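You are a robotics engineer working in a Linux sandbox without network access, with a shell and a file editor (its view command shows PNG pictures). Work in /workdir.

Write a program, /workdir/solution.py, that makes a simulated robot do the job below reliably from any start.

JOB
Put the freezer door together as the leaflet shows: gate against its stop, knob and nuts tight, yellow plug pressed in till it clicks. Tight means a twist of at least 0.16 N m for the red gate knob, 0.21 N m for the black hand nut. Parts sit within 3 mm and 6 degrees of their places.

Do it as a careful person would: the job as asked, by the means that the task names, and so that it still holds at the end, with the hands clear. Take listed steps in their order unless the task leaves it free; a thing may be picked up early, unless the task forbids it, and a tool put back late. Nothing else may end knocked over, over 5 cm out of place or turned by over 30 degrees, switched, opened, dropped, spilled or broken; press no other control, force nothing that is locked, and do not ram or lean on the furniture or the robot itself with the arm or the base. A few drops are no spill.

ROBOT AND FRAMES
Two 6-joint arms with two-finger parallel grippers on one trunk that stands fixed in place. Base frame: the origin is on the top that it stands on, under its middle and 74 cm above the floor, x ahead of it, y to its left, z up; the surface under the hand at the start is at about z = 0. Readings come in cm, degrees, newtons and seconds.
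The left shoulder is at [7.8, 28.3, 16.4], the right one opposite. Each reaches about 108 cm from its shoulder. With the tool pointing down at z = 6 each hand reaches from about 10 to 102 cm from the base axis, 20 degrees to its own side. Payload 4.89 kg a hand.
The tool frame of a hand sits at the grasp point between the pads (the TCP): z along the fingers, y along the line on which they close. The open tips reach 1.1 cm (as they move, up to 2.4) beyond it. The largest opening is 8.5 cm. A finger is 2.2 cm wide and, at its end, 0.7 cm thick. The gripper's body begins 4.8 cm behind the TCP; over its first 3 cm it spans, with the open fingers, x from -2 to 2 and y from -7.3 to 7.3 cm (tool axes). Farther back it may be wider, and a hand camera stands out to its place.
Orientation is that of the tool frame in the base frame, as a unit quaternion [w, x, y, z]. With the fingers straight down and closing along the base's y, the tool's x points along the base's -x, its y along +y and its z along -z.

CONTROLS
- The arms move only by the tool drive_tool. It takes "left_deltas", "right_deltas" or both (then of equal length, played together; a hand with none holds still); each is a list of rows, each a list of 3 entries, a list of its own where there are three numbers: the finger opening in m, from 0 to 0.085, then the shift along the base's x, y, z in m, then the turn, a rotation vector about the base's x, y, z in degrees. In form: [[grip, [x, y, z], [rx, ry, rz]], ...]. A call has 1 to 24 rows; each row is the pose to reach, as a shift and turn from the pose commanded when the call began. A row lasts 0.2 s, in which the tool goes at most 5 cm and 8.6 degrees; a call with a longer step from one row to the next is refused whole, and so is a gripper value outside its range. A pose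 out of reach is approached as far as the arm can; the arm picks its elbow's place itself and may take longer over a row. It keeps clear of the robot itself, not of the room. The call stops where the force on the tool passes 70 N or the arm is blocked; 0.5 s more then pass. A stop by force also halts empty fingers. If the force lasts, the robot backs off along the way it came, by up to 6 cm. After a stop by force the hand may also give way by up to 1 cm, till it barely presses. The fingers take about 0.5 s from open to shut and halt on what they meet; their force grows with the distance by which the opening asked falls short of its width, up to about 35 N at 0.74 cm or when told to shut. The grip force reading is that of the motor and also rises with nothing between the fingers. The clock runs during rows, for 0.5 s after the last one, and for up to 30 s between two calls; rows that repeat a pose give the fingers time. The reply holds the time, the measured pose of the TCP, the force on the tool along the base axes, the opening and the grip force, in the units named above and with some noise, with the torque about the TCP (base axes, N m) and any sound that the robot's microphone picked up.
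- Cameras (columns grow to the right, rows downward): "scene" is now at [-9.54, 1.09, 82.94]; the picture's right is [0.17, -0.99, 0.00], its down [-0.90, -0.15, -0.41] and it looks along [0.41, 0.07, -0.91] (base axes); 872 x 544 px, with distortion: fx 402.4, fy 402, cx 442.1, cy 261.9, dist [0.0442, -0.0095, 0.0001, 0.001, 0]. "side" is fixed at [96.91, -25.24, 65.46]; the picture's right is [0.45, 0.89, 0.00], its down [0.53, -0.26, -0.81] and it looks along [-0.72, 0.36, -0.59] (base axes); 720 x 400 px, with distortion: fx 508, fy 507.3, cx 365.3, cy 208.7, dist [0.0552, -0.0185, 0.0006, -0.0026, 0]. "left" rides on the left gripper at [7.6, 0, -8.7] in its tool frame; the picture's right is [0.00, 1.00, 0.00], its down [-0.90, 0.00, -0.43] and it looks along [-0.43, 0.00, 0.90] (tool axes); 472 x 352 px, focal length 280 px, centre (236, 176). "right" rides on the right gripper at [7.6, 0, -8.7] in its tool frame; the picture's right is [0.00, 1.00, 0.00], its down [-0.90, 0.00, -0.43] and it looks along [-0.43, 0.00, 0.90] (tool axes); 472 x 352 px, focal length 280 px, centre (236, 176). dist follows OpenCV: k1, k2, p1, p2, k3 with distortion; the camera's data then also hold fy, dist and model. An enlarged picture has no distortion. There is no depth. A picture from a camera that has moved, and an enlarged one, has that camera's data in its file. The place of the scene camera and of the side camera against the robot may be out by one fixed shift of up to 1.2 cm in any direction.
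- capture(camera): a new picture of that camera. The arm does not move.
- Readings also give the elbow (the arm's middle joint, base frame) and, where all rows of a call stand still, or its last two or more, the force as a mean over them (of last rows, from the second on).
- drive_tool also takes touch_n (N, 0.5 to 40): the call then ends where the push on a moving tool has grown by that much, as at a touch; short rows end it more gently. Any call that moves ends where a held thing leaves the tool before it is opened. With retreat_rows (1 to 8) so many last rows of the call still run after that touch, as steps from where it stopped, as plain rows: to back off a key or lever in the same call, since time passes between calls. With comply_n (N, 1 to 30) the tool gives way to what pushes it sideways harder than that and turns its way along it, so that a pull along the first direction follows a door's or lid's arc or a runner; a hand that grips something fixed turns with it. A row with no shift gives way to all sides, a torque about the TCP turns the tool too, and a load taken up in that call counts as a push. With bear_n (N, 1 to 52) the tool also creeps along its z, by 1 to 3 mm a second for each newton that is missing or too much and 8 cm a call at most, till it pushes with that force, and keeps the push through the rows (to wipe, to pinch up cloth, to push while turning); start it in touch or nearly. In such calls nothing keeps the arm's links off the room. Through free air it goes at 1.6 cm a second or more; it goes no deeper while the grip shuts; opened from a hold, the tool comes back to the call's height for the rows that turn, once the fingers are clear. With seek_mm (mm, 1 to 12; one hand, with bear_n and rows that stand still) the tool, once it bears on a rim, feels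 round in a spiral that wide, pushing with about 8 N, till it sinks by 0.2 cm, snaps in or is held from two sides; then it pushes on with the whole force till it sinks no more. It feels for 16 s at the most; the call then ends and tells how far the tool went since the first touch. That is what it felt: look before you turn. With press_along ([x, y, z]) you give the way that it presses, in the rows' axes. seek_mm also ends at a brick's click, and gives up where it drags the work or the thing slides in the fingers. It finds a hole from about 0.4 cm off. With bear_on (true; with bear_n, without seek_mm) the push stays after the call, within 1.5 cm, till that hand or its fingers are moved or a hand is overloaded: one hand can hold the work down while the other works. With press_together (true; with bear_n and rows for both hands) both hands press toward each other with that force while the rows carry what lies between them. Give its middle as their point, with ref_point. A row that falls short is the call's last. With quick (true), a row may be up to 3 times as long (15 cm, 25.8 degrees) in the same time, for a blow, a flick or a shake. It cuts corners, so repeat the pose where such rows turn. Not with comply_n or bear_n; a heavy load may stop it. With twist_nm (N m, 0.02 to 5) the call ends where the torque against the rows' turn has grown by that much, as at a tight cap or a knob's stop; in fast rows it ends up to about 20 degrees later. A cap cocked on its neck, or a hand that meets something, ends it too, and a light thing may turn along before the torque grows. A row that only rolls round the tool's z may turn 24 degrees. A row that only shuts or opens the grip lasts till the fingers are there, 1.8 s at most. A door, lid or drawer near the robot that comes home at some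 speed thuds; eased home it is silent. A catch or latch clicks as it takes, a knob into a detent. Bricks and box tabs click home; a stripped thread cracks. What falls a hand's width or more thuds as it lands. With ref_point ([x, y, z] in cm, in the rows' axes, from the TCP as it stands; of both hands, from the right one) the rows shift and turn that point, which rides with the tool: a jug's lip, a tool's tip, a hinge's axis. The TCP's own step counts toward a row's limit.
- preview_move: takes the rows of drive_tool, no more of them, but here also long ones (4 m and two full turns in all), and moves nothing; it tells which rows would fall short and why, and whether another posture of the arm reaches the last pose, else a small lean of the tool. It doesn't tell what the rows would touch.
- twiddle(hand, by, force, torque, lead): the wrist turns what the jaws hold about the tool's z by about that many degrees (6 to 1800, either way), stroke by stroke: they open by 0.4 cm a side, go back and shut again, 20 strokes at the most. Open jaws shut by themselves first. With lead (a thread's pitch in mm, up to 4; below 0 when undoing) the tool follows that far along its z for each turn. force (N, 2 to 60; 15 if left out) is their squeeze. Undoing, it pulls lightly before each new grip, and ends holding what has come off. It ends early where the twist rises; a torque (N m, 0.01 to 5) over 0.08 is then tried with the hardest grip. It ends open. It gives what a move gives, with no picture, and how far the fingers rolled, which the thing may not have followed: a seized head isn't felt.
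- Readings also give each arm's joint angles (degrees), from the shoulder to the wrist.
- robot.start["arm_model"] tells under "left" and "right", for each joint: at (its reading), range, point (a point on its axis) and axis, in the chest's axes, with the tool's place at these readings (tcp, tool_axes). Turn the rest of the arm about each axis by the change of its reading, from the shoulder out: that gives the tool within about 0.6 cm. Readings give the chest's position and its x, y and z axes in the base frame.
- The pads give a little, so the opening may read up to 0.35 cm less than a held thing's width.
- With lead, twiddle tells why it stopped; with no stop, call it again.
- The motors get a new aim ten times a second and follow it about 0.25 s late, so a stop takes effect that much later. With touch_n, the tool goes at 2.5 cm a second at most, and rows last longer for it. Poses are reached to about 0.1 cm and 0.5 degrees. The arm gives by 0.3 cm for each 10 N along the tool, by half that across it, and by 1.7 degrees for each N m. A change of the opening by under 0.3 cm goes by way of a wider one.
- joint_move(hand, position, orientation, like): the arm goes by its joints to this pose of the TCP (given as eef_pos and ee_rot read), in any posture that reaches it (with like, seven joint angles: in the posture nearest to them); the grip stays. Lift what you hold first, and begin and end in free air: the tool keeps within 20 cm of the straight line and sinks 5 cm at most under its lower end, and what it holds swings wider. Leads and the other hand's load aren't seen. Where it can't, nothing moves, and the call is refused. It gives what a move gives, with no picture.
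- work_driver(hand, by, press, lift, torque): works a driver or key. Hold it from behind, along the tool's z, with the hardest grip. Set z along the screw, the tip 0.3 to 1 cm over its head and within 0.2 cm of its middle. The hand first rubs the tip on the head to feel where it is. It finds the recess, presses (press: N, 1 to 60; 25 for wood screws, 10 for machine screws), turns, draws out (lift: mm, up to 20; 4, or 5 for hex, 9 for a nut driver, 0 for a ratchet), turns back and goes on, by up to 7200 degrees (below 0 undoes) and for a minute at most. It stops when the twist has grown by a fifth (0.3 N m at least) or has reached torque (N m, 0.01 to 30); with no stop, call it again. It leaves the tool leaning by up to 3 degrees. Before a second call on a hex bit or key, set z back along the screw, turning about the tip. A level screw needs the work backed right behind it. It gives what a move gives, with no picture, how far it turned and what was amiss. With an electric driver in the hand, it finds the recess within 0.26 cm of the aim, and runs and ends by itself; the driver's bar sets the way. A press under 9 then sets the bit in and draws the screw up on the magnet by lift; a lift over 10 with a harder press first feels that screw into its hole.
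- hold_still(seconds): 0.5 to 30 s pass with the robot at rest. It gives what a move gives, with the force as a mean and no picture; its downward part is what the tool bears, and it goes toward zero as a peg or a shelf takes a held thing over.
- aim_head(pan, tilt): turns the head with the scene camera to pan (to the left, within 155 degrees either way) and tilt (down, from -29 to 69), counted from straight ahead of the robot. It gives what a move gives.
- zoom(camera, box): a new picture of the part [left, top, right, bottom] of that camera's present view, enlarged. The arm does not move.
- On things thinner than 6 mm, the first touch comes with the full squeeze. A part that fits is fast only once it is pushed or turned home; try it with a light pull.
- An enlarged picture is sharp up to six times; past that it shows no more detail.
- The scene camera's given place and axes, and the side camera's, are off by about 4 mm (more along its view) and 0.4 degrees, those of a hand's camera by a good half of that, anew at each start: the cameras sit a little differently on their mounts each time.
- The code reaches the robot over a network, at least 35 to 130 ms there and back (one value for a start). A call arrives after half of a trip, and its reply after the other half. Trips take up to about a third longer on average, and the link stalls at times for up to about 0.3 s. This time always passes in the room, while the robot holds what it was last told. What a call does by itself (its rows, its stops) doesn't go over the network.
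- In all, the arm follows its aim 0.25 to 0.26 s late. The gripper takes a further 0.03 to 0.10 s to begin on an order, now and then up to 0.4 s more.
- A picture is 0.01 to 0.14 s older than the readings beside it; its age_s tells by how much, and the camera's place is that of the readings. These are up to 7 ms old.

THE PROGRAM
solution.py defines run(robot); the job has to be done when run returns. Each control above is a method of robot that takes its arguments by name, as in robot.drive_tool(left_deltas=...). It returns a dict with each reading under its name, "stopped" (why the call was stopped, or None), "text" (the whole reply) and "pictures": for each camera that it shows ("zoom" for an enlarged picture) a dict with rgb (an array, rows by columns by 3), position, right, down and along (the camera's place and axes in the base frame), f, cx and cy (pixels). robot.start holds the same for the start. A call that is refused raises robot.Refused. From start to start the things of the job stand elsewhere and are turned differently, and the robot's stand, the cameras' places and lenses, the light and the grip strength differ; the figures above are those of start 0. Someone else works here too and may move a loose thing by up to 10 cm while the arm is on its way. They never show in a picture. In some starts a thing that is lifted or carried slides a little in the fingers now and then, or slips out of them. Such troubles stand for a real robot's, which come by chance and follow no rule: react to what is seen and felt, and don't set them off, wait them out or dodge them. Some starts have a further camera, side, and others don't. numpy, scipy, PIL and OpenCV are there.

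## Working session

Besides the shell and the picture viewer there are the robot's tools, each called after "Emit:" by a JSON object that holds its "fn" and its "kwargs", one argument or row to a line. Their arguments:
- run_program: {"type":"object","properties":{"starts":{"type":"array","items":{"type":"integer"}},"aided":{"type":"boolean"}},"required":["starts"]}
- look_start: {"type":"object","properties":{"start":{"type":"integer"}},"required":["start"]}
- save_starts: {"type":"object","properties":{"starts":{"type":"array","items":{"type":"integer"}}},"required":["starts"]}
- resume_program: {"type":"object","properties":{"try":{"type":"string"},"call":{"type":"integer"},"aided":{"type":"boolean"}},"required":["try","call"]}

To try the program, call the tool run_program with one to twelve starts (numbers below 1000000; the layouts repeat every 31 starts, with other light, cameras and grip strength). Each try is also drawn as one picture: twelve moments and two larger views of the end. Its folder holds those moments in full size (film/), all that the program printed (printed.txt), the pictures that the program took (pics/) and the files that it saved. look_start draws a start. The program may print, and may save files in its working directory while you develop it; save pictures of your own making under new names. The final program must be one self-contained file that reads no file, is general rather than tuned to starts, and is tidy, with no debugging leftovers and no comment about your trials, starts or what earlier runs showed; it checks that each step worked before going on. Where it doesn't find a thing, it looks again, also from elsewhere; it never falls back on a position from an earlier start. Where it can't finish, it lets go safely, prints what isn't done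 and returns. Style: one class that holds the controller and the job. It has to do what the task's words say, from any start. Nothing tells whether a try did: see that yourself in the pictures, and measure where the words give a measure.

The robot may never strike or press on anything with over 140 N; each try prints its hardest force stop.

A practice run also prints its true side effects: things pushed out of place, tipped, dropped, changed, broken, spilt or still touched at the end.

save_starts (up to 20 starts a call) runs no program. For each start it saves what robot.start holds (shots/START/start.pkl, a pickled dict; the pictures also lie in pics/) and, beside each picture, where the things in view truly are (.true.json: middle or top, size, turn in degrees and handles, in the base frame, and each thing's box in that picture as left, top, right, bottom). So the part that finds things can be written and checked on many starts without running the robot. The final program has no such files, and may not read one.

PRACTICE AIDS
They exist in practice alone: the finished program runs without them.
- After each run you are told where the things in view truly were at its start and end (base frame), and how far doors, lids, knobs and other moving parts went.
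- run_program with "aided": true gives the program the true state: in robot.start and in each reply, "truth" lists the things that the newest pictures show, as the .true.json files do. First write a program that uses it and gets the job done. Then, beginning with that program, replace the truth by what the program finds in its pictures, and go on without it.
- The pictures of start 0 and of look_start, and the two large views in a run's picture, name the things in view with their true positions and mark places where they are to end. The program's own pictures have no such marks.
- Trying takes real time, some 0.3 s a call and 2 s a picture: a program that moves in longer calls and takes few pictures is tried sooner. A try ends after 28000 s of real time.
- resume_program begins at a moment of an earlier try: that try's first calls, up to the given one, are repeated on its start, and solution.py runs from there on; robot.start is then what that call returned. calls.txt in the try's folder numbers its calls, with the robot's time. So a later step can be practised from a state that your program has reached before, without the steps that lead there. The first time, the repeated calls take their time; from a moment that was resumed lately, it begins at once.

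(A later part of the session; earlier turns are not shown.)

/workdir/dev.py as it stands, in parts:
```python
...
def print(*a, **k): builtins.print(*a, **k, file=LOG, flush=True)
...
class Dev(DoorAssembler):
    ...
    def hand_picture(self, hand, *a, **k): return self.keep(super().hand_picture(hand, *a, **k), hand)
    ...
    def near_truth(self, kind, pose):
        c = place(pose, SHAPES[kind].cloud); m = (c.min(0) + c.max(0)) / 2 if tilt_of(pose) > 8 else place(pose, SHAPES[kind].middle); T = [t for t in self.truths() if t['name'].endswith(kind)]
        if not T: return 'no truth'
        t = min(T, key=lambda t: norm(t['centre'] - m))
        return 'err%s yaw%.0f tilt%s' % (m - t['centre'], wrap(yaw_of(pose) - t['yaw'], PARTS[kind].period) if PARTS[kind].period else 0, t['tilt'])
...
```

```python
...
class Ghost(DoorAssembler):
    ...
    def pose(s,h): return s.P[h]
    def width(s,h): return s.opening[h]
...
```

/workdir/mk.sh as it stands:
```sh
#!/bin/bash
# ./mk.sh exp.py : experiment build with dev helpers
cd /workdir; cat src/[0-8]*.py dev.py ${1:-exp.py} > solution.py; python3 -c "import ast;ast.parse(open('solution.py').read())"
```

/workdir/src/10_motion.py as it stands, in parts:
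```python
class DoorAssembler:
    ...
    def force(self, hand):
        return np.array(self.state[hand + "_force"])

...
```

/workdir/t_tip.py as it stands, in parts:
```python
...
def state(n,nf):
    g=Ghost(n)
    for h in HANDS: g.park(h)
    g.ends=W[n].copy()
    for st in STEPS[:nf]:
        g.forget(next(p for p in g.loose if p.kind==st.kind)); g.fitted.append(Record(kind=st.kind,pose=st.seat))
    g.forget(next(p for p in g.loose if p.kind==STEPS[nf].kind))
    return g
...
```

```bash
cd /workdir && cat src/40_handle.py src/50_finish.py src/60_job.py src/90_run.py
```

```text
    # ------------------------------------------------------------------ picking and placing

    def held(self):
        """The part in the hand."""
        return Record(kind=self.load.kind, pose=self.pose(self.load.hand) @ self.load.grip)

    def fetch(self, step):
        """Takes the step's part in a grip that can seat it."""
        for _ in range(10):
            if self.missing(step.kind):
                self.search([step.kind], step)
            part = next((part for part in self.loose if part.kind == step.kind), None)
            if part is None:
                self.mistaken = []
                raise RuntimeError(f"the {step.kind} is not in sight")
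            way = self.plan(step, part)
            if way is None:
                self.balked = []
                self.doubt(part)
                continue
            self.travel(way.hand, self.above(way.tool), [way.tool], way.hold.opening)
            if part.on_mat and not self.look_at(way.hand, part):
                self.doubt(part)
            elif self.aim(way, part):
                self.pick(way, part)
                if way.direct:
                    return
                self.set_down(step)
        raise RuntimeError(f"the {step.kind} could not be picked up")

    def doubt(self, part):
        """Drops what was taken for a part, so that the next search looks elsewhere."""
        self.trace("doubt", part.kind, part.pose[:3, 3])
        self.forget(part)
        self.mistaken.append(part)

    def aim(self, way, part):
        """Sets a way of gripping to where the part now lies. Tells whether the hand can go down on it from here."""
        fresh, here = take(part, way.hold, way.lean), self.pose(way.hand)
        if fresh is None or distance(self.above(fresh.tool), here) > 2.5 or angle_between(fresh.tool, here) > 12.0:
            return False
        points = self.obstacles(without=part)
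        room = min(hand_gap(way.tool, way.hold.opening, points) - 0.1, 0.0)
        turned = angle_between(fresh.grip, way.grip) > 12.0
        way.tool, way.grip = fresh.tool, fresh.grip
        postures = postures_of(way.hand, np.array([way.tool, self.above(way.tool)]))
        return (not turned and hand_gap(way.tool, way.hold.opening, points) > room
                and self.clearance(way.hand, postures, self.present(OTHER[way.hand])).min() > -0.3)

    def take_hold(self, way, part):
        """Goes down on a part and shuts the fingers. Tells whether they have met it."""
        hand, tool = way.hand, way.tool
        cloud = place(part.pose, SHAPES[part.kind].cloud)
        over = raised(tool, cloud[:, 2].max() - cloud[:, 2].min() + 0.7)
        self.move(hand, self.above(tool))
        if not self.in_reach(hand, tool[None]):
            self.balk(hand, tool, f"the {hand} hand can't get down to the {part.kind}")
        self.home_in(hand, over)
        if self.move(hand, tool, stride=0.4, hold=1, touch_n=5.0):
            if part.on_mat or distance(self.pose(hand), tool) > 0.7:
                self.upset = True
                return False
            self.shift(hand, 0.1 * UP)
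        self.grip(hand, 0.0)
        slack = 0.3 if part.on_mat and tilt_of(part.pose) < 10.0 else 0.55
        return abs(self.width(hand) - way.hold.width) < min(slack, 0.5 * way.hold.width)

    def pick(self, way, part):
        hand = way.hand
        if not self.take_hold(way, part):
            if not part.on_mat:
                self.doubt(part)
            self.balk(hand, way.tool, f"the fingers did not close on the {part.kind}")
        way.grip = frame((inv(self.pose(hand)) @ way.tool)[:3, 3] * [1.0, 0.0, 1.0]) @ way.grip
        way.width, way.tries, self.load = self.width(hand), 0, way
        self.forget(part)
        gripped = fit([self.hand_picture(hand)], part.kind, self.held().pose, (0.15, 0.15, 0, 0, 0, 0), (0.3, 0.15, 0.07))
        self.trace("gripped", gripped)
        way.grip = inv(self.pose(hand)) @ gripped.pose
        if not part.on_mat and self.shift(hand, 1.5 * UP, stride=0.3, touch_n=10.0):
            self.stay(hand)
            self.doubt(part)
            self.load = None
            raise RuntimeError(f"what was taken for the {part.kind} does not come up")
        if self.move(hand, self.above(way.tool), stride=2.5):
            raise RuntimeError(f"the {part.kind} did not come up")

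    def let_go(self, hand):
        """Opens the fingers just enough, and goes straight up."""
        if self.holds(hand):
            self.load = None
        start = self.pose(hand)
        self.grip(hand, max(self.width(hand) + RELEASE, self.opening[hand]))
        self.shift(hand, 2.0 * UP, stride=0.7)
        self.move(hand, self.above(start), hold=1)

    def set_down(self, step=None):
        """Stands the held part on the bench, if possible where it can be taken again for this step."""
        load = self.load
        pose = None if step is None else self.stopover(step, load)
        pose = next(self.stopovers(load), None) if pose is None else pose
        if pose is None:
            self.balked = []
            raise RuntimeError(f"there is no room to set the {load.kind} down")
        tool = pose @ inv(load.grip)
        self.travel(load.hand, self.above(tool), [tool])
        if not self.in_reach(load.hand, tool[None]):
            self.balk(load.hand, tool, f"the {load.hand} hand can't get down to the bench")
        self.move(load.hand, raised(tool, 2.0))
        self.move(load.hand, raised(tool, -1.0), stride=0.2, touch_n=3.0)
        self.stay(load.hand)
        self.loose.insert(0, upright(load.kind, pose))
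        self.let_go(load.hand)

    # ------------------------------------------------------------------ seating

    def line_up(self, step):
        """Brings the part over its seat. Gives the tool's pose for seating it, from a fresh look at both."""
        hand = self.load.hand
        for _ in range(3):
            tool = self.seating(step, self.load, -0.9)
            if tool is None:
                self.load.tries = 2
                raise RuntimeError(f"the {step.kind} can't be seated in this grip")
            seat = inv(self.plate) @ tool @ self.load.grip
            self.travel(hand, self.above(tool), [tool])
            picture = self.hand_picture(hand)
            self.measure_load(picture)
            if place(self.load.grip, SHAPES[step.kind].cloud)[:, 2].min() > tip_reach(self.load.width) - 0.3:
                self.load.tries = 2
                raise RuntimeError(f"the {step.kind} is about to slip out")
            picture = without(picture, [self.held()], 0.3)
            self.measure_plate(picture)
            aim = self.plate @ frame(self.play(step, picture)) @ seat @ inv(self.load.grip)
            if distance(aim, tool) < 1.5 and angle_between(aim, tool) < 4.0:
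                if not self.in_reach(hand, aim[None]):
                    self.balk(hand, aim, f"the {hand} hand can't get down to the {step.kind}'s seat")
                return aim
        raise RuntimeError(f"the {step.kind} could not be lined up")

    def play(self, step, picture):
        """How far from its seat a part is to go down: short of the gate's stop, or onto a loose part as that stands."""
        if not step.stacked:
            return np.array([0.0, step.short, 0.0])
        base = STEPS[len(self.fitted) - 1]
        offset = self.measure_seated(base, [picture])
        if not within(offset, 0.6):
            if not within(self.measure_seated(base, self.look_round(self.load.hand)), 0.6):
                self.fitted.pop()
                self.upset = True
            raise RuntimeError(f"the {base.kind} is not where it was put")
        return (base.seat @ offset @ inv(base.seat) @ step.seat - step.seat)[:3, 3] * [1.0, 1.0, 0.0]

    def touch(self, step, tool):
        """Lowers the part from just over its seat's rim till it bears. Gives its height then."""
        self.home_in(self.load.hand, raised(tool, step.entry - step.release + 0.8), stride=0.5, touch_n=6.0)
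        self.move(self.load.hand, raised(tool, -0.7), stride=0.1 if step.stacked else 0.2, touch_n=3.5)
        self.trace("touched", step)
        return self.held().pose[2, 3]

    def peck(self, step, tool):
        """Finds a hole by light touches, where feeling round would drag or tip what the part goes onto."""
        hand = self.load.hand
        rim = step.entry
        if step.kind == "knob":
            rim = self.touch(step, frame(0.5 * tool[:3, 1]) @ tool)
            self.shift(hand, 0.8 * UP, stride=0.4)
        spots = np.array(list(product(np.linspace(-0.4, 0.4, 41), np.linspace(-0.4, 0.4, 41), [0.0])))
        belief = np.exp(-norm(spots, axis=1) / 0.09)
        for _ in range(20):
            likeliest = gaussian_filter(belief.reshape(41, 41), 2.5).argmax()
            if self.touch(step, frame(spots[likeliest]) @ tool) < rim - 0.22:
                return True
            tried = (self.pose(hand) - tool)[:3, 3] * [1.0, 1.0, 0.0]
            belief *= 1.0 - 0.85 * np.exp(-(norm(spots - tried, axis=1) / 0.09) ** 2)
            self.shift(hand, 0.8 * UP, stride=0.4)
        return False

    def feel(self, step, tool):
        """Lowers the part, and feels round for the hole if it stands on a rim."""
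        hand = self.load.hand
        if self.touch(step, tool) < step.release + 0.17:
            return True
        reply = self.stay(hand, 3, bear_n=7.0, seek_mm=4.0)
        self.trace("sought", step, reply)
        height = self.held().pose[2, 3]
        self.shift(hand, max(step.release - 0.7 - height, 0.0) * UP)
        return height < step.release + (0.7 * (step.entry - step.release) if "it sank" in reply["text"] else 0.17)

    def seat(self, step):
        self.heard = ""
        tool = self.line_up(step)
        self.load.tries += 1
        self.move(self.load.hand, self.above(tool))
        if not (self.peck if step.stacked else self.feel)(step, tool):
            raise RuntimeError(f"the {step.kind} does not go in")
        self.stay(self.load.hand)

    def take_again(self, step):
        """Grips a part that has been left in its seat. Gives the hand."""
        part = Record(kind=step.kind, on_mat=False, pose=self.plate @ raised(step.seat, step.release - step.seat[2, 3]))
        way = next(self.grasps(part, PARTS[step.kind].holds, least=-0.9), None)
        if way is None:
            self.balked = []
            raise RuntimeError(f"there is no way to take hold of the {step.kind}")
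        self.travel(way.hand, self.above(way.tool), [way.tool], way.hold.opening)
        if not self.take_hold(way, part):
            self.entered, self.upset = False, True
            raise RuntimeError(f"the {step.kind} is no longer in its seat")
        return way.hand

    # ------------------------------------------------------------------ pushing, screwing and pressing home

    def push_gate(self, hand):
        """Slides the gate, held by its block or by its knob, against the stop."""
        for force in (5.0, 8.0):
            if not self.shift(hand, -1.0 * self.plate[:3, 1], stride=0.1, touch_n=force):
                raise RuntimeError("the gate did not meet its stop")
            self.trace("pushed", hand)
            if (inv(self.plate) @ self.pose(hand))[1, 3] < GATE_Y + KNOB_Y + 0.15:
                return

    def twist(self, hand):
        return self.state[hand + "_moment"][2]

    def roll(self, hand, angle, sink=0.0, **options):
        """Sets the fingers, then sinks a little and rolls the tool, clockwise from above, which tightens."""
        here, steps = self.pose(hand), np.linspace(0.0, angle, int(abs(angle) / 23.0) + 2)
        return self.follow(hand, np.array([here, *(raised(here, -sink) @ frame(axes=about_z(steps)))]), **options)

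    def roll_range(self, hand, tool):
        """The rolls between which the hand can turn about this pose, after the other arm has made way."""
        posture, rolls = postures_of(hand, tool[None])[0], np.arange(-150.0, 151.0, 10.0)
        postures = posture + np.outer(rolls - posture[3], [0, 0, 0, 1, 0, 0])
        rests = self.making_way(hand, postures[self.clearance(hand, postures) > 0.0])
        if len(rests) and np.abs(rests[0] - self.present(OTHER[hand])).max() > 0.1:
            self.drive(OTHER[hand], rests[:4])
        clear = self.clearance(hand, postures, self.present(OTHER[hand])) > 0.0
        stretch = np.cumsum(~clear)
        rolls = rolls[clear & (stretch == stretch[np.argmin(np.abs(rolls - posture[3]) + 999.0 * ~clear)])]
        if len(rolls) < 5:
            raise RuntimeError("there is no room to turn the hand")
        return rolls.min(), rolls.max()

    def screw(self, step, hand):
        """Runs a knob or nut down its thread, stroke by stroke with a light grip, and tightens it."""
        hold = PARTS[step.kind].holds[0]
        self.load = None
        self.grip(hand, hold.width + 0.9)
        position = take(Record(kind=step.kind, pose=self.plate @ step.seat), hold).tool[:3, 3] + 0.1 * UP
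        low, high = self.roll_range(hand, frame(position, tool_axes(yaw_of(self.pose(hand)))))
        turned = 0.0
        while turned < 10 * 360.0:
            self.opening[hand] = hold.width + 0.9
            self.roll(hand, self.present(hand)[3] - high)
            self.move(hand, frame(position, tool_axes(yaw_of(self.pose(hand)))), hold=1)
            self.opening[hand] = hold.width - 0.45
            stopped = self.roll(hand, high - low, 0.1, twist_nm=0.12)
            turned += high - self.present(hand)[3]
            self.trace("stroke", turned)
            if stopped and self.tighten(step, hand, hold, low):
                return
        raise RuntimeError(f"the {step.kind} does not take the thread")

    def tighten(self, step, hand, hold, low):
        """Turns on by small steps with the hardest grip. Tells whether the twist has reached what is asked."""
        self.opening[hand] = hold.width + 0.9
        self.roll(hand, min(self.present(hand)[3] - low - 80.0, 0.0))
        idle = np.mean([self.stay(hand, 3)[hand + "_moment"][2] for _ in range(2)])
        self.grip(hand, 0.0)
        twists = [0.0]
        while len(twists) < 40 and min(twists[-2:]) < step.twist + 0.09:
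            self.roll(hand, 2.0 if twists[-1] < step.twist + 0.09 else 0.5, hold=2)
            twists.append(self.twist(hand) - idle)
        self.trace("twists", twists)
        return np.minimum(twists[1:], twists[:-1]).max() > step.twist + 0.04

    def press_plug(self, hand):
        for force in (15.0, 30.0):
            if "snap" not in self.heard:
                self.stay(hand, 6, bear_n=force)
        if "snap" not in self.heard:
            raise RuntimeError("the plug did not click")

    # ------------------------------------------------------------------ the job

    def inspect(self, step, hand):
        """Checks by a picture, or in doubt by several, that a part sits in its place."""
        picture = self.hand_picture(hand)
        self.measure_plate(without(picture, [Record(kind=step.kind, pose=self.plate @ step.seat)], 0.2))
        self.trace("inspect", step, picture)
        slides = step.kind in ("gate", "knob")
        short = 0.2 if slides and not self.repeated else 0.35
        offset = self.measure_seated(step, [picture])
        if within(offset, 0.26) and offset[1, 3] < 0.75 * short:
            return
        offset = self.measure_seated(step, self.look_round(hand))
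        if not (within(offset, 0.35) and offset[1, 3] < short):
            self.entered = bool(step.twist) or "snap" in self.heard or (slides and within(offset, 0.8))
            self.upset = self.repeated = True
            raise RuntimeError(f"the {step.name} does not sit in its place")

    def assemble(self, step):
        """Does one step, from wherever an earlier try at it has left off."""
        if self.entered:
            hand = self.take_again(step)
        else:
            if self.load is not None and (self.load.kind != step.kind or not self.load.direct or self.load.tries >= 2):
                self.set_down(next(other for other in STEPS if other.kind == self.load.kind))
            if self.load is None:
                self.fetch(step)
            hand = self.load.hand
            self.seat(step)
            self.entered = True
        if step.kind == "knob":
            self.push_gate(hand)
        if step.twist:
            self.screw(step, hand)
        if step.kind in ("gate", "knob"):
            self.push_gate(hand)
        if step.kind == "plug":
            self.press_plug(hand)
        self.let_go(hand)
        self.inspect(step, hand)
        self.fitted.append(Record(kind=step.kind, pose=step.seat))
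        self.entered, self.repeated, self.mistaken, self.balked = False, False, [], []

    def review(self):
        """Looks the finished door over, and pushes the gate home once more if it has shifted."""
        views = self.look_round(self.near_hand())
        knob = next(step for step in STEPS if step.kind == "knob")
        offset = self.measure_seated(knob, views)
        if offset is not None and offset[1, 3] > 0.17:
            hand = self.take_again(knob)
            self.push_gate(hand)
            self.let_go(hand)
            views = self.look_round(hand)
        self.unsure = [step.name for step in STEPS
                       if step.kind in IN_SIGHT and not within(self.measure_seated(step, views), 0.35)]

    def recover(self):
        """Brings the hands up after a setback. A part that has entered its seat is left there."""
        for hand in HANDS:
            with suppress(*SETBACKS):
                self.stay(hand, 3)
            with suppress(*SETBACKS):
                if self.pose(hand)[2, 3] < FREE_HEIGHT + 5.0:
                    if self.entered or not self.holds(hand):
                        self.let_go(hand)
                    else:
                        self.move(hand, self.above(self.pose(hand)), stride=1.5)
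        for hand in 2 * HANDS if len(self.balked) > 1 else ():
            with suppress(*SETBACKS):
                self.park(hand)

    def persist(self, action, tries):
        """Repeats an action till it works, and raises its last setback if it never does."""
        for left in reversed(range(tries)):
            try:
                return action()
            except SETBACKS as setback:
                self.trace("TROUBLE", setback)
                self.recover()
                if not left:
                    raise

    def stand_down(self):
        """Puts down what is still held, and takes the arms out of the way."""
        with suppress(*SETBACKS):
            self.persist(lambda: self.load and self.set_down(), 4)
        for hand in 2 * HANDS:
            with suppress(*SETBACKS):
                if self.holds(hand):
                    self.shift(hand, -self.pose(hand)[2, 3] * UP, stride=0.4, touch_n=3.0)
                    self.let_go(hand)
                self.park(hand)

    def work(self):
        try:
            self.first = self.first_picture()
            self.leaflet = find_leaflet([self.first])
            self.persist(self.survey, 3)
            for _ in range(len(STEPS) + 4):
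                if len(self.fitted) < len(STEPS):
                    self.persist(lambda: self.assemble(STEPS[len(self.fitted)]), 10)
            self.persist(self.review, 3)
        except SETBACKS as setback:
            print(f"Stopped: {setback}.")
        self.stand_down()
        if len(self.fitted) < len(STEPS):
            print("Not done:", ", ".join(step.name for step in STEPS[len(self.fitted):]))
        elif self.unsure:
            print("Not seen in place at the end:", ", ".join(self.unsure))
        else:
            print("The door is assembled.")


def run(robot):
    DoorAssembler(robot).work()
```

```bash
cd /workdir && cat >> dev.py <<'EOF'
    def take_hold(self, way, part):
        ok = super().take_hold(way, part); h = way.hand
        if not ok:
            print('   NOHOLD', part.kind, 'left', (self.pose(h) - way.tool)[:3, 3], 'w', self.width(h), 'want', way.hold.width, 'F', self.force(h), 'M', self.state[h + '_moment'], self.near_truth(part.kind, part.pose))
            self.tag = part.kind + '_nohold'; self.hand_picture(h); self.tag = part.kind
        return ok
EOF
cp -r src old/src_c7a; ./mk.sh exp_drop.py && ./py lint.py; (time ./py ghost.py - 0 1 2 3 4 5 6 7 8 9 10 > g1.txt 2>&1 &) ; time ./py ghost.py - 11 12 13 14 15 16 17 18 19 20 > g2.txt 2>&1; sleep 20; cat g1.txt g2.txt | cut -c1-200
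```

```text
{'__init__', 'pick', 'hand_picture', 'scene_picture', 'take_hold', 'survey', 'balk', 'trace', 'call', 'assemble'}
DoorAssembler clash set() undefined set()
Dev clash set() undefined set()
Drop clash set() undefined {'truths', 'learn'}
{'loose', 'leaflet', 'load', 'plate'}
unknown set() unused {'run'}
0 [-52.  80.] r r l l l l l l l l r l rows 507 wall4.8 7s
1 [-67.  63.] l r l l r-35 l r l r l r r rows 616 wall4.6 11s
2 [-65.  66.] r-35 r r r-35 r r l r-35 r r r r r r r-35 r rows 641 wall4.1 19s
3 [-71.  61.] r r l r-35 l r r-35 r l l l l r rows 594 wall5.0 11s
4 [-62.  70.] l l-35 r r l l r l l l r r rows 552 wall6.1 7s
5 [-66.  65.] r r l l l r-50 l l r l r r rows 514 wall4.5 10s
6 [-66.  67.] l r l l-20 l r r l r r r r rows 534 wall7.4 10s
7 [-61.  69.] l l l r l l l r l-50 r r r rows 564 wall4.7 8s
8 [-68.  65.] l r l l r l r r l r r rows 539 wall5.1 8s
9 [-72.  61.] l-35 l r l l r l r l l r r rows 583 wall5.0 12s
10 [-62.  70.] l l r l r r r r r l r rows 525 wall6.7 8s
11 [-72.  59.] l r r l l l r r r r-20 l r rows 567 wall4.8 10s
12 [-71.  60.] r r l l l r-35 r l r l r r rows 576 wall4.6 11s
13 [-72.  59.] r r r r-35 r l l l l l r-50 l r rows 532 wall5.6 13s
14 [-78.  55.] l-35 r l r l l l r-20 l r r r r rows 605 wall-1.9 15s
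15 [-62.  70.] r l l r r-35 r l r-50 l l l l r rows 555 wall4.6 11s
16 [-57.  74.] l r r r r r l r l l r rows 525 wall4.5 9s
17 [-61.  70.] r l l l l r r l l r r rows 483 wall5.0 7s
18 [-66.  64.] r l-50 r l l l r r l l l l-20 l r rows 656 wall4.5 17s
19 [-61.  69.] r l-35 r r l r r r-45 l r-50 l l l-20 l r rows 741 wall5.2 15s
20 [-67.  66.] l l-45 r l r r r l r l l r rows 592 wall4.8 8s
real	1m52.424s
user	1m37.240s
sys	0m2.380s

real	1m56.965s
user	1m38.450s
sys	0m2.578s
```

```bash
cd /workdir && ls runs | tail -5 && tail -12 dev.py | cut -c1-200 && tail -5 solution.py && cat g1.txt g2.txt | wc -l && cat ghost.py
```

```text
034_start4
034_start5
034_start6
034_start8
034_start9
        super().survey(); self.calibrated = True; print('survey ends', self.ends, 'shift', self.scene_shift[:2, 3], [(q.kind, round(q.score, 2)) for q in self.loose if q.score < .45], [k for k in SEAR
            [(q.kind, q.pose[:2, 3]) for q in self.loose if min([distance(q.pose, true_pose(t)[1]) for t in self.truths() if t['name'].endswith(q.kind)], default=0) > 1.5])
    def assemble(self, step):
        self.tag = step.kind; return super().assemble(step)
    def pick(self, way, part):
        print('%4d PICK' % self.ncalls, part.kind, way.hand, 'lean%.0f' % way.lean, 'w%.1f' % way.hold.width, 'tilt%.0f' % tilt_of(part.pose), '' if way.direct else 'shift'); return super().pick(way, 
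    def take_hold(self, way, part):
        ok = super().take_hold(way, part); h = way.hand
        if not ok:
            print('   NOHOLD', part.kind, 'left', (self.pose(h) - way.tool)[:3, 3], 'w', self.width(h), 'want', way.hold.width, 'F', self.force(h), 'M', self.state[h + '_moment'], self.near_truth(part
            self.tag = part.kind + '_nohold'; self.hand_picture(h); self.tag = part.kind
        return ok
                self.stay(h, 5)
        return super().line_up(step)
SEED, NDROP = 0, 4
def run(robot):
    Drop(robot).work()
21
from lib import *
W=pickle.load(open('/workdir/walls.pkl','rb'))
class Ghost(DoorAssembler):
    """perfect motion, no physics: tests the planning"""
    def __init__(s,n,seed=None):
        o=offline(n); super().__init__(o.robot); s.leaflet,s.plate,s.loose=o.leaflet,o.plate,o.loose; s.n=n
        s.P={h:DoorAssembler.pose(s,h) for h in HANDS}; s.nrows=0; s.out=[]; s.wall=99
        for k in dict.fromkeys(st.kind for st in STEPS):
            for _ in range(s.missing(k)): s.loose.append(Record(kind=k,pose=frame(s.free_places(k,np.array([30,-30.,0]))[0]),on_mat=True))
        if seed is not None:
            r=np.random.default_rng(seed)
            for p in s.loose:
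                for _ in range(30):
                    q=frame([*r.uniform(-7,7,2),0])@turned_about(p.pose,p.kind,about_z(r.uniform(-180,180))); c=q[:2,3]; R=SHAPES[p.kind].radius
                    if all(norm(c-t.pose[:2,3])>R+SHAPES[t.kind].radius+1 for t in s.things() if t is not p) and min(norm(c-[6,42]),norm(c-[6,-42]))>10+R and norm(c)>8+R and c[0]>0 and s.leaflet_gap(np.array([[[*c,2,R]]]))[0]>3 and abs(c[1])<46: p.pose=q; break
    def pose(s,h): return s.P[h]
    def width(s,h): return s.opening[h]
    def in_reach(s,*a): return True
    def stay(s,*a,**k): pass
    def follow(s,h,poses,hold=0,**k):
        s.P[h]=poses[-1]; s.nrows+=len(poses); w=joined(arm_spheres(h,postures_of(h,poses))[0])[:,5:]
        s.wall=min(s.wall,(W[s.n][1]-w[...,1]-w[...,3]).min(),(w[...,1]-w[...,3]-W[s.n][0]).min())
    def look_at(s,h,p): return True
    def search(s,*a): pass
    def hand_picture(s,*a): return None
    def measure_load(s,p): pass
    def pick(s,way,part):
        s.P[way.hand]=s.above(way.tool); s.load=way; s.forget(part)
        l=way.lean; s.out.append(way.hand[0]+(f'{l:.0f}' if l else ''))
    def go(s):
        e0=''
        for h in HANDS: s.park(h)
        s.ends=W[s.n].copy(); s.out.append(f'{e0}{s.ends}')
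        for h in HANDS:
            over=postures_of(h,frame(s.plate[:3,3]+17*UP,tool_axes(0.))[None])[0]; n=0
            for roll,rise in ((-120.,0.),(-40.,8.),(40.,0.),(120.,8.)):
                q=over+[0,0,rise,roll-over[3],0,0]
                if len(s.making_way(h,q[None])): s.travel(h,tool_poses(h,q[None])[0]); n+=1
            if n<4: s.out.append(f'{h} views {n}')
        for st in STEPS:
            try:
                s.fetch(st); h=s.load.hand; t=s.seating(st,s.load,-.9); s.travel(h,s.above(t),[t])
                if st.twist:
                    s.P[h]=t; s.load=None; lo,hi=s.roll_range(h,t); s.P[h]=s.above(t)
                    if hi-lo<250: s.out.append(f'roll{hi-lo:.0f}')
            except RuntimeError as e:
                P=[p for p in s.loose if p.kind==st.kind]; s.out.append(f'<{st.name} {P[0].pose[:2,3].round() if P else ""}: {e}>')
                if s.load is None and P: s.forget(P[0])
            s.load=None; s.fitted.append(Record(kind=st.kind,pose=st.seat))
        for h in HANDS: s.park(h)
if __name__=='__main__':
    seed=None if sys.argv[1]=='-' else int(sys.argv[1])
    for n in map(int,sys.argv[2:]):
        g=Ghost(n,None if seed is None else seed*100+n); t0=time.time()
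        try: g.go()
        except RuntimeError as e: g.out.append(f'FAIL {e}')
        print(n,*g.out,'rows',g.nrows,'wall%.1f'%g.wall,'%.0fs'%(time.time()-t0),flush=True)
```

Emit:
{"fn": "run_program", "kwargs": {
  "starts": [1,3,4,5,6,8,9],
  "aided": true
}}

```text
start 1: the program ran to its end; ended at 1269 s after 777 calls; force stops 0; side effects: none; picture: runs/035_start1/film.png
truly, at the start (base frame, cm): round steel door plate middle [30.5, -2.2, 4.0], turned -89.0 degrees; red port seal middle [41.6, 25.6, 0.8], turned -80.0 degrees; white slide gate middle [13.8, 26.9, 1.8], turned -132.0 degrees; pressure bar middle [7.1, -14.6, 0.6], turned -31.0 degrees; gate spring middle [12.4, 1.1, 1.0], turned 95.0 degrees; gate spring middle [43.4, -23.8, 1.0], turned -105.0 degrees; steel chute middle [40.3, 39.4, 2.5], turned 0.0 degrees; steel filler neck middle [50.2, -28.1, 2.4], turned 166.0 degrees; black hand nut middle [19.4, -36.7, 0.9], turned -51.0 degrees; black hand nut middle [42.6, -40.1, 0.9], turned -87.0 degrees; red gate knob middle [36.5, 14.8, 1.5], turned -125.0 degrees; yellow filler plug middle [36.1, -21.3, 1.4], turned 52.0 degrees; door leaflet middle [63.1, -2.5, 13.3], turned -90.0 degrees; glove carton middle [68.0, 46.0, 6.0], turned -95.0 degrees
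truly, at the end (base frame, cm): round steel door plate middle [30.4, -2.3, 4.0], turned -89.0 degrees; red port seal middle [25.7, -3.6, 1.8], turned -168.0 degrees; white slide gate middle [27.0, -3.5, 4.4], turned -89.0 degrees; pressure bar middle [25.6, -3.5, 3.8], turned 91.0 degrees; gate spring middle [25.7, -8.9, 5.4], turned 35.0 degrees; gate spring middle [25.6, 1.6, 5.4], turned -45.0 degrees; steel chute middle [20.6, -3.6, 4.2], turned -89.0 degrees; steel filler neck middle [38.6, -3.3, 3.5], turned 157.0 degrees; black hand nut middle [25.8, -8.9, 7.3], turned -49.0 degrees; black hand nut middle [25.5, 1.7, 7.3], turned 119.0 degrees; red gate knob middle [30.2, -3.5, 6.7], turned -119.0 degrees; yellow filler plug middle [38.6, -3.3, 6.6], turned 82.0 degrees

start 3: the program ran to its end; ended at 1064 s after 861 calls; force stops 0; side effects: none; picture: runs/035_start3/film.png
truly, at the start (base frame, cm): round steel door plate middle [29.6, -6.1, 4.0], turned -95.0 degrees; red port seal middle [26.2, 34.3, 0.8], turned 86.0 degrees; white slide gate middle [9.7, 26.7, 1.8], turned 152.0 degrees; pressure bar middle [16.3, -35.4, 0.6], turned -102.0 degrees; gate spring middle [42.0, -25.8, 1.0], turned -110.0 degrees; gate spring middle [12.6, 0.8, 1.0], turned -107.0 degrees; steel chute middle [37.2, 24.5, 2.5], turned 7.0 degrees; steel filler neck middle [1.5, -27.6, 2.4], turned -53.0 degrees; black hand nut middle [23.2, -43.6, 0.9], turned 121.0 degrees; black hand nut middle [29.6, -42.2, 0.9], turned 95.0 degrees; red gate knob middle [31.5, 18.8, 1.5], turned -51.0 degrees; yellow filler plug middle [38.5, -36.2, 1.4], turned -82.0 degrees; door leaflet middle [57.7, -15.0, 13.3], turned -93.0 degrees
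truly, at the end (base frame, cm): round steel door plate middle [29.6, -6.1, 4.0], turned -95.0 degrees; red port seal middle [24.7, -6.9, 1.8], turned 109.0 degrees; white slide gate middle [26.1, -6.9, 4.4], turned -95.0 degrees; pressure bar middle [16.3, -35.4, 0.6], turned -102.0 degrees; gate spring middle [42.0, -25.8, 1.0], turned -110.0 degrees; gate spring middle [12.6, 0.8, 1.0], turned -107.0 degrees; steel chute middle [37.2, 24.5, 2.5], turned 7.0 degrees; steel filler neck middle [1.5, -27.6, 2.4], turned -53.0 degrees; black hand nut middle [23.2, -43.6, 0.9], turned 121.0 degrees; black hand nut middle [29.6, -42.2, 0.9], turned 95.0 degrees; red gate knob middle [-5.5, -41.4, 1.5], turned -147.0 degrees; yellow filler plug middle [38.5, -36.2, 1.4], turned -82.0 degrees

start 4: the program ran to its end; ended at 2881 s after 2042 calls; force stops 0; side effects: none; picture: runs/035_start4/film.png
truly, at the start (base frame, cm): round steel door plate middle [24.4, 2.1, 4.0], turned 179.0 degrees; red port seal middle [43.5, 18.6, 0.8], turned -100.0 degrees; white slide gate middle [21.2, 40.8, 1.8], turned 63.0 degrees; pressure bar middle [24.4, -33.2, 0.6], turned 6.0 degrees; gate spring middle [11.4, -13.0, 1.0], turned -143.0 degrees; gate spring middle [44.7, 0.1, 1.0], turned 42.0 degrees; steel chute middle [42.3, 36.7, 2.5], turned -149.0 degrees; steel filler neck middle [45.2, -20.3, 2.4], turned -42.0 degrees; black hand nut middle [14.8, -24.9, 0.9], turned -172.0 degrees; black hand nut middle [23.2, -23.4, 0.9], turned -96.0 degrees; red gate knob middle [20.0, 21.4, 1.5], turned -123.0 degrees; yellow filler plug middle [28.4, -16.0, 1.4], turned 68.0 degrees; door leaflet middle [62.3, 4.7, 13.3], turned -95.0 degrees
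truly, at the end (base frame, cm): round steel door plate middle [24.4, 2.2, 4.0], turned 179.0 degrees; red port seal middle [23.3, 7.0, 1.8], turned 101.0 degrees; white slide gate middle [23.3, 5.7, 4.4], turned 178.0 degrees; pressure bar middle [23.4, 7.1, 3.8], turned -1.0 degrees; gate spring middle [28.5, 7.0, 5.4], turned 62.0 degrees; gate spring middle [18.0, 7.1, 5.4], turned 41.0 degrees; steel chute middle [23.4, 12.0, 4.2], turned 179.0 degrees; steel filler neck middle [22.9, 6.0, 6.5], turned -93.0 degrees; black hand nut middle [18.0, 7.1, 7.3], turned 161.0 degrees; black hand nut middle [28.6, 6.9, 7.3], turned -99.0 degrees; red gate knob middle [23.2, 2.5, 6.7], turned -117.0 degrees; yellow filler plug middle [28.4, -16.0, 1.4], turned 68.0 degrees

start 5: the program ran to its end; ended at 1498 s after 944 calls; force stops 0; side effects: none; picture: runs/035_start5/film.png
truly, at the start (base frame, cm): round steel door plate middle [30.5, -0.7, 4.0], turned 9.0 degrees; red port seal middle [16.0, 20.9, 0.8], turned -50.0 degrees; white slide gate middle [27.8, 34.7, 1.8], turned -59.0 degrees; pressure bar middle [19.3, -23.3, 0.6], turned -92.0 degrees; gate spring middle [9.6, -21.3, 1.0], turned 117.0 degrees; gate spring middle [7.3, -30.1, 1.0], turned 24.0 degrees; steel chute middle [50.9, 17.5, 2.5], turned -133.0 degrees; steel filler neck middle [30.9, -22.6, 2.4], turned 140.0 degrees; black hand nut middle [31.1, -33.0, 0.9], turned 99.0 degrees; black hand nut middle [40.1, -36.5, 0.9], turned -97.0 degrees; red gate knob middle [31.9, 17.3, 1.5], turned -94.0 degrees; yellow filler plug middle [45.1, -25.0, 1.4], turned -140.0 degrees; door leaflet middle [62.3, -11.4, 13.3], turned -90.0 degrees
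truly, at the end (base frame, cm): round steel door plate middle [30.5, -0.7, 4.0], turned 9.0 degrees; red port seal middle [32.4, -5.2, 1.8], turned 82.0 degrees; white slide gate middle [32.2, -3.9, 4.4], turned 8.0 degrees; pressure bar middle [32.4, -5.2, 3.8], turned -171.0 degrees; gate spring middle [27.1, -6.0, 5.4], turned -151.0 degrees; gate spring middle [37.7, -4.4, 5.4], turned 27.0 degrees; steel chute middle [33.2, -10.1, 4.2], turned 9.0 degrees; steel filler neck middle [30.5, 7.7, 3.5], turned -179.0 degrees; black hand nut middle [37.7, -4.4, 7.3], turned 65.0 degrees; black hand nut middle [27.2, -6.0, 7.3], turned -49.0 degrees; red gate knob middle [31.8, -0.7, 6.7], turned -108.0 degrees; yellow filler plug middle [30.5, 7.7, 6.6], turned -98.0 degrees

start 6: the program ran to its end; ended at 1307 s after 799 calls; force stops 0; side effects: none; picture: runs/035_start6/film.png
truly, at the start (base frame, cm): round steel door plate middle [34.3, -4.0, 4.0], turned -86.0 degrees; red port seal middle [46.4, 20.6, 0.8], turned 86.0 degrees; white slide gate middle [19.4, 18.6, 1.8], turned 10.0 degrees; pressure bar middle [1.8, -13.3, 0.6], turned 118.0 degrees; gate spring middle [46.1, -24.8, 1.0], turned -126.0 degrees; gate spring middle [12.4, -9.8, 1.0], turned 77.0 degrees; steel chute middle [21.2, 36.7, 2.5], turned -10.0 degrees; steel filler neck middle [36.1, -37.4, 2.4], turned 171.0 degrees; black hand nut middle [24.6, -42.1, 0.9], turned 64.0 degrees; black hand nut middle [34.1, -29.4, 0.9], turned 150.0 degrees; red gate knob middle [30.9, 17.1, 1.5], turned 49.0 degrees; yellow filler plug middle [40.3, -22.5, 1.4], turned -10.0 degrees; door leaflet middle [63.8, -3.4, 13.3], turned -85.0 degrees; glove carton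 middle [68.0, 46.0, 6.0], turned -95.0 degrees
truly, at the end (base frame, cm): round steel door plate middle [34.3, -4.0, 4.0], turned -86.0 degrees; red port seal middle [29.6, -5.6, 1.8], turned 67.0 degrees; white slide gate middle [30.9, -5.4, 4.4], turned -86.0 degrees; pressure bar middle [29.5, -5.4, 3.8], turned 94.0 degrees; gate spring middle [29.2, -0.2, 5.4], turned -92.0 degrees; gate spring middle [30.0, -10.7, 5.4], turned 13.0 degrees; steel chute middle [24.6, -5.9, 4.2], turned -86.0 degrees; steel filler neck middle [42.6, -4.6, 3.5], turned -127.0 degrees; black hand nut middle [29.9, -10.8, 7.3], turned 30.0 degrees; black hand nut middle [29.2, -0.2, 7.3], turned 93.0 degrees; red gate knob middle [34.1, -5.2, 6.7], turned 30.0 degrees; yellow filler plug middle [42.6, -4.6, 6.6], turned 24.0 degrees

start 8: the program ran to its end; ended at 1417 s after 912 calls; force stops 0; side effects: none; picture: runs/035_start8/film.png
truly, at the start (base frame, cm): round steel door plate middle [29.2, 1.4, 4.0], turned -91.0 degrees; red port seal middle [49.2, 21.9, 0.8], turned -92.0 degrees; white slide gate middle [24.0, 26.0, 1.8], turned 67.0 degrees; pressure bar middle [14.0, -28.5, 0.6], turned 110.0 degrees; gate spring middle [29.8, -17.8, 1.0], turned 107.0 degrees; gate spring middle [21.7, -21.3, 1.0], turned 2.0 degrees; steel chute middle [44.6, 1.7, 2.5], turned -81.0 degrees; steel filler neck middle [44.8, -17.6, 2.4], turned -84.0 degrees; black hand nut middle [32.6, -25.6, 0.9], turned -31.0 degrees; black hand nut middle [43.1, -35.4, 0.9], turned -72.0 degrees; red gate knob middle [35.2, 20.7, 1.5], turned -33.0 degrees; yellow filler plug middle [34.1, -34.1, 1.4], turned -134.0 degrees; door leaflet middle [61.9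, -9.4, 13.3], turned -83.0 degrees
truly, at the end (base frame, cm): round steel door plate middle [29.1, 1.5, 4.0], turned -92.0 degrees; red port seal middle [24.3, 0.4, 1.8], turned 28.0 degrees; white slide gate middle [25.7, 0.4, 4.4], turned -92.0 degrees; pressure bar middle [24.3, 0.4, 3.8], turned 88.0 degrees; gate spring middle [24.1, -4.9, 5.4], turned 133.0 degrees; gate spring middle [24.4, 5.7, 5.4], turned 1.0 degrees; steel chute middle [19.3, 0.5, 4.2], turned -91.0 degrees; steel filler neck middle [37.4, 0.0, 3.5], turned -57.0 degrees; black hand nut middle [24.5, 5.7, 7.3], turned 61.0 degrees; black hand nut middle [24.2, -4.9, 7.3], turned 176.0 degrees; red gate knob middle [28.9, 0.2, 6.7], turned -63.0 degrees; yellow filler plug middle [37.4, 0.0, 6.6], turned -106.0 degrees

start 9: the program ran to its end; ended at 2038 s after 1225 calls; force stops 0; side effects: none; picture: runs/035_start9/film.png
truly, at the start (base frame, cm): round steel door plate middle [30.0, -4.8, 4.0], turned -90.0 degrees; red port seal middle [9.4, -5.6, 0.8], turned -145.0 degrees; white slide gate middle [17.8, 17.2, 1.8], turned -65.0 degrees; pressure bar middle [23.7, -27.2, 0.6], turned 164.0 degrees; gate spring middle [40.5, -48.6, 1.0], turned 14.0 degrees; gate spring middle [23.8, -37.5, 1.0], turned 84.0 degrees; steel chute middle [33.3, 19.5, 2.5], turned -170.0 degrees; steel filler neck middle [46.9, -17.3, 2.4], turned -148.0 degrees; black hand nut middle [38.6, -35.6, 0.9], turned -66.0 degrees; black hand nut middle [32.2, -39.8, 0.9], turned 18.0 degrees; red gate knob middle [30.5, 12.5, 1.5], turned -89.0 degrees; yellow filler plug middle [38.5, -23.9, 1.4], turned -39.0 degrees; door leaflet middle [63.5, -6.5, 13.3],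 turned -90.0 degrees
truly, at the end (base frame, cm): round steel door plate middle [29.9, -4.8, 4.0], turned -90.0 degrees; red port seal middle [25.1, -6.0, 1.8], turned 33.0 degrees; white slide gate middle [26.5, -6.0, 4.4], turned -90.0 degrees; pressure bar middle [25.2, -6.0, 3.8], turned -90.0 degrees; gate spring middle [25.2, -11.2, 5.4], turned -104.0 degrees; gate spring middle [25.1, -0.6, 5.4], turned 84.0 degrees; steel chute middle [20.2, -6.0, 4.2], turned -90.0 degrees; steel filler neck middle [38.2, -6.0, 3.5], turned -146.0 degrees; black hand nut middle [25.1, -0.7, 7.3], turned 25.0 degrees; black hand nut middle [25.1, -11.3, 7.3], turned 60.0 degrees; red gate knob middle [29.7, -6.1, 6.7], turned -118.0 degrees; yellow filler plug middle [38.2, -6.0, 6.6], turned -11.0 degrees
```

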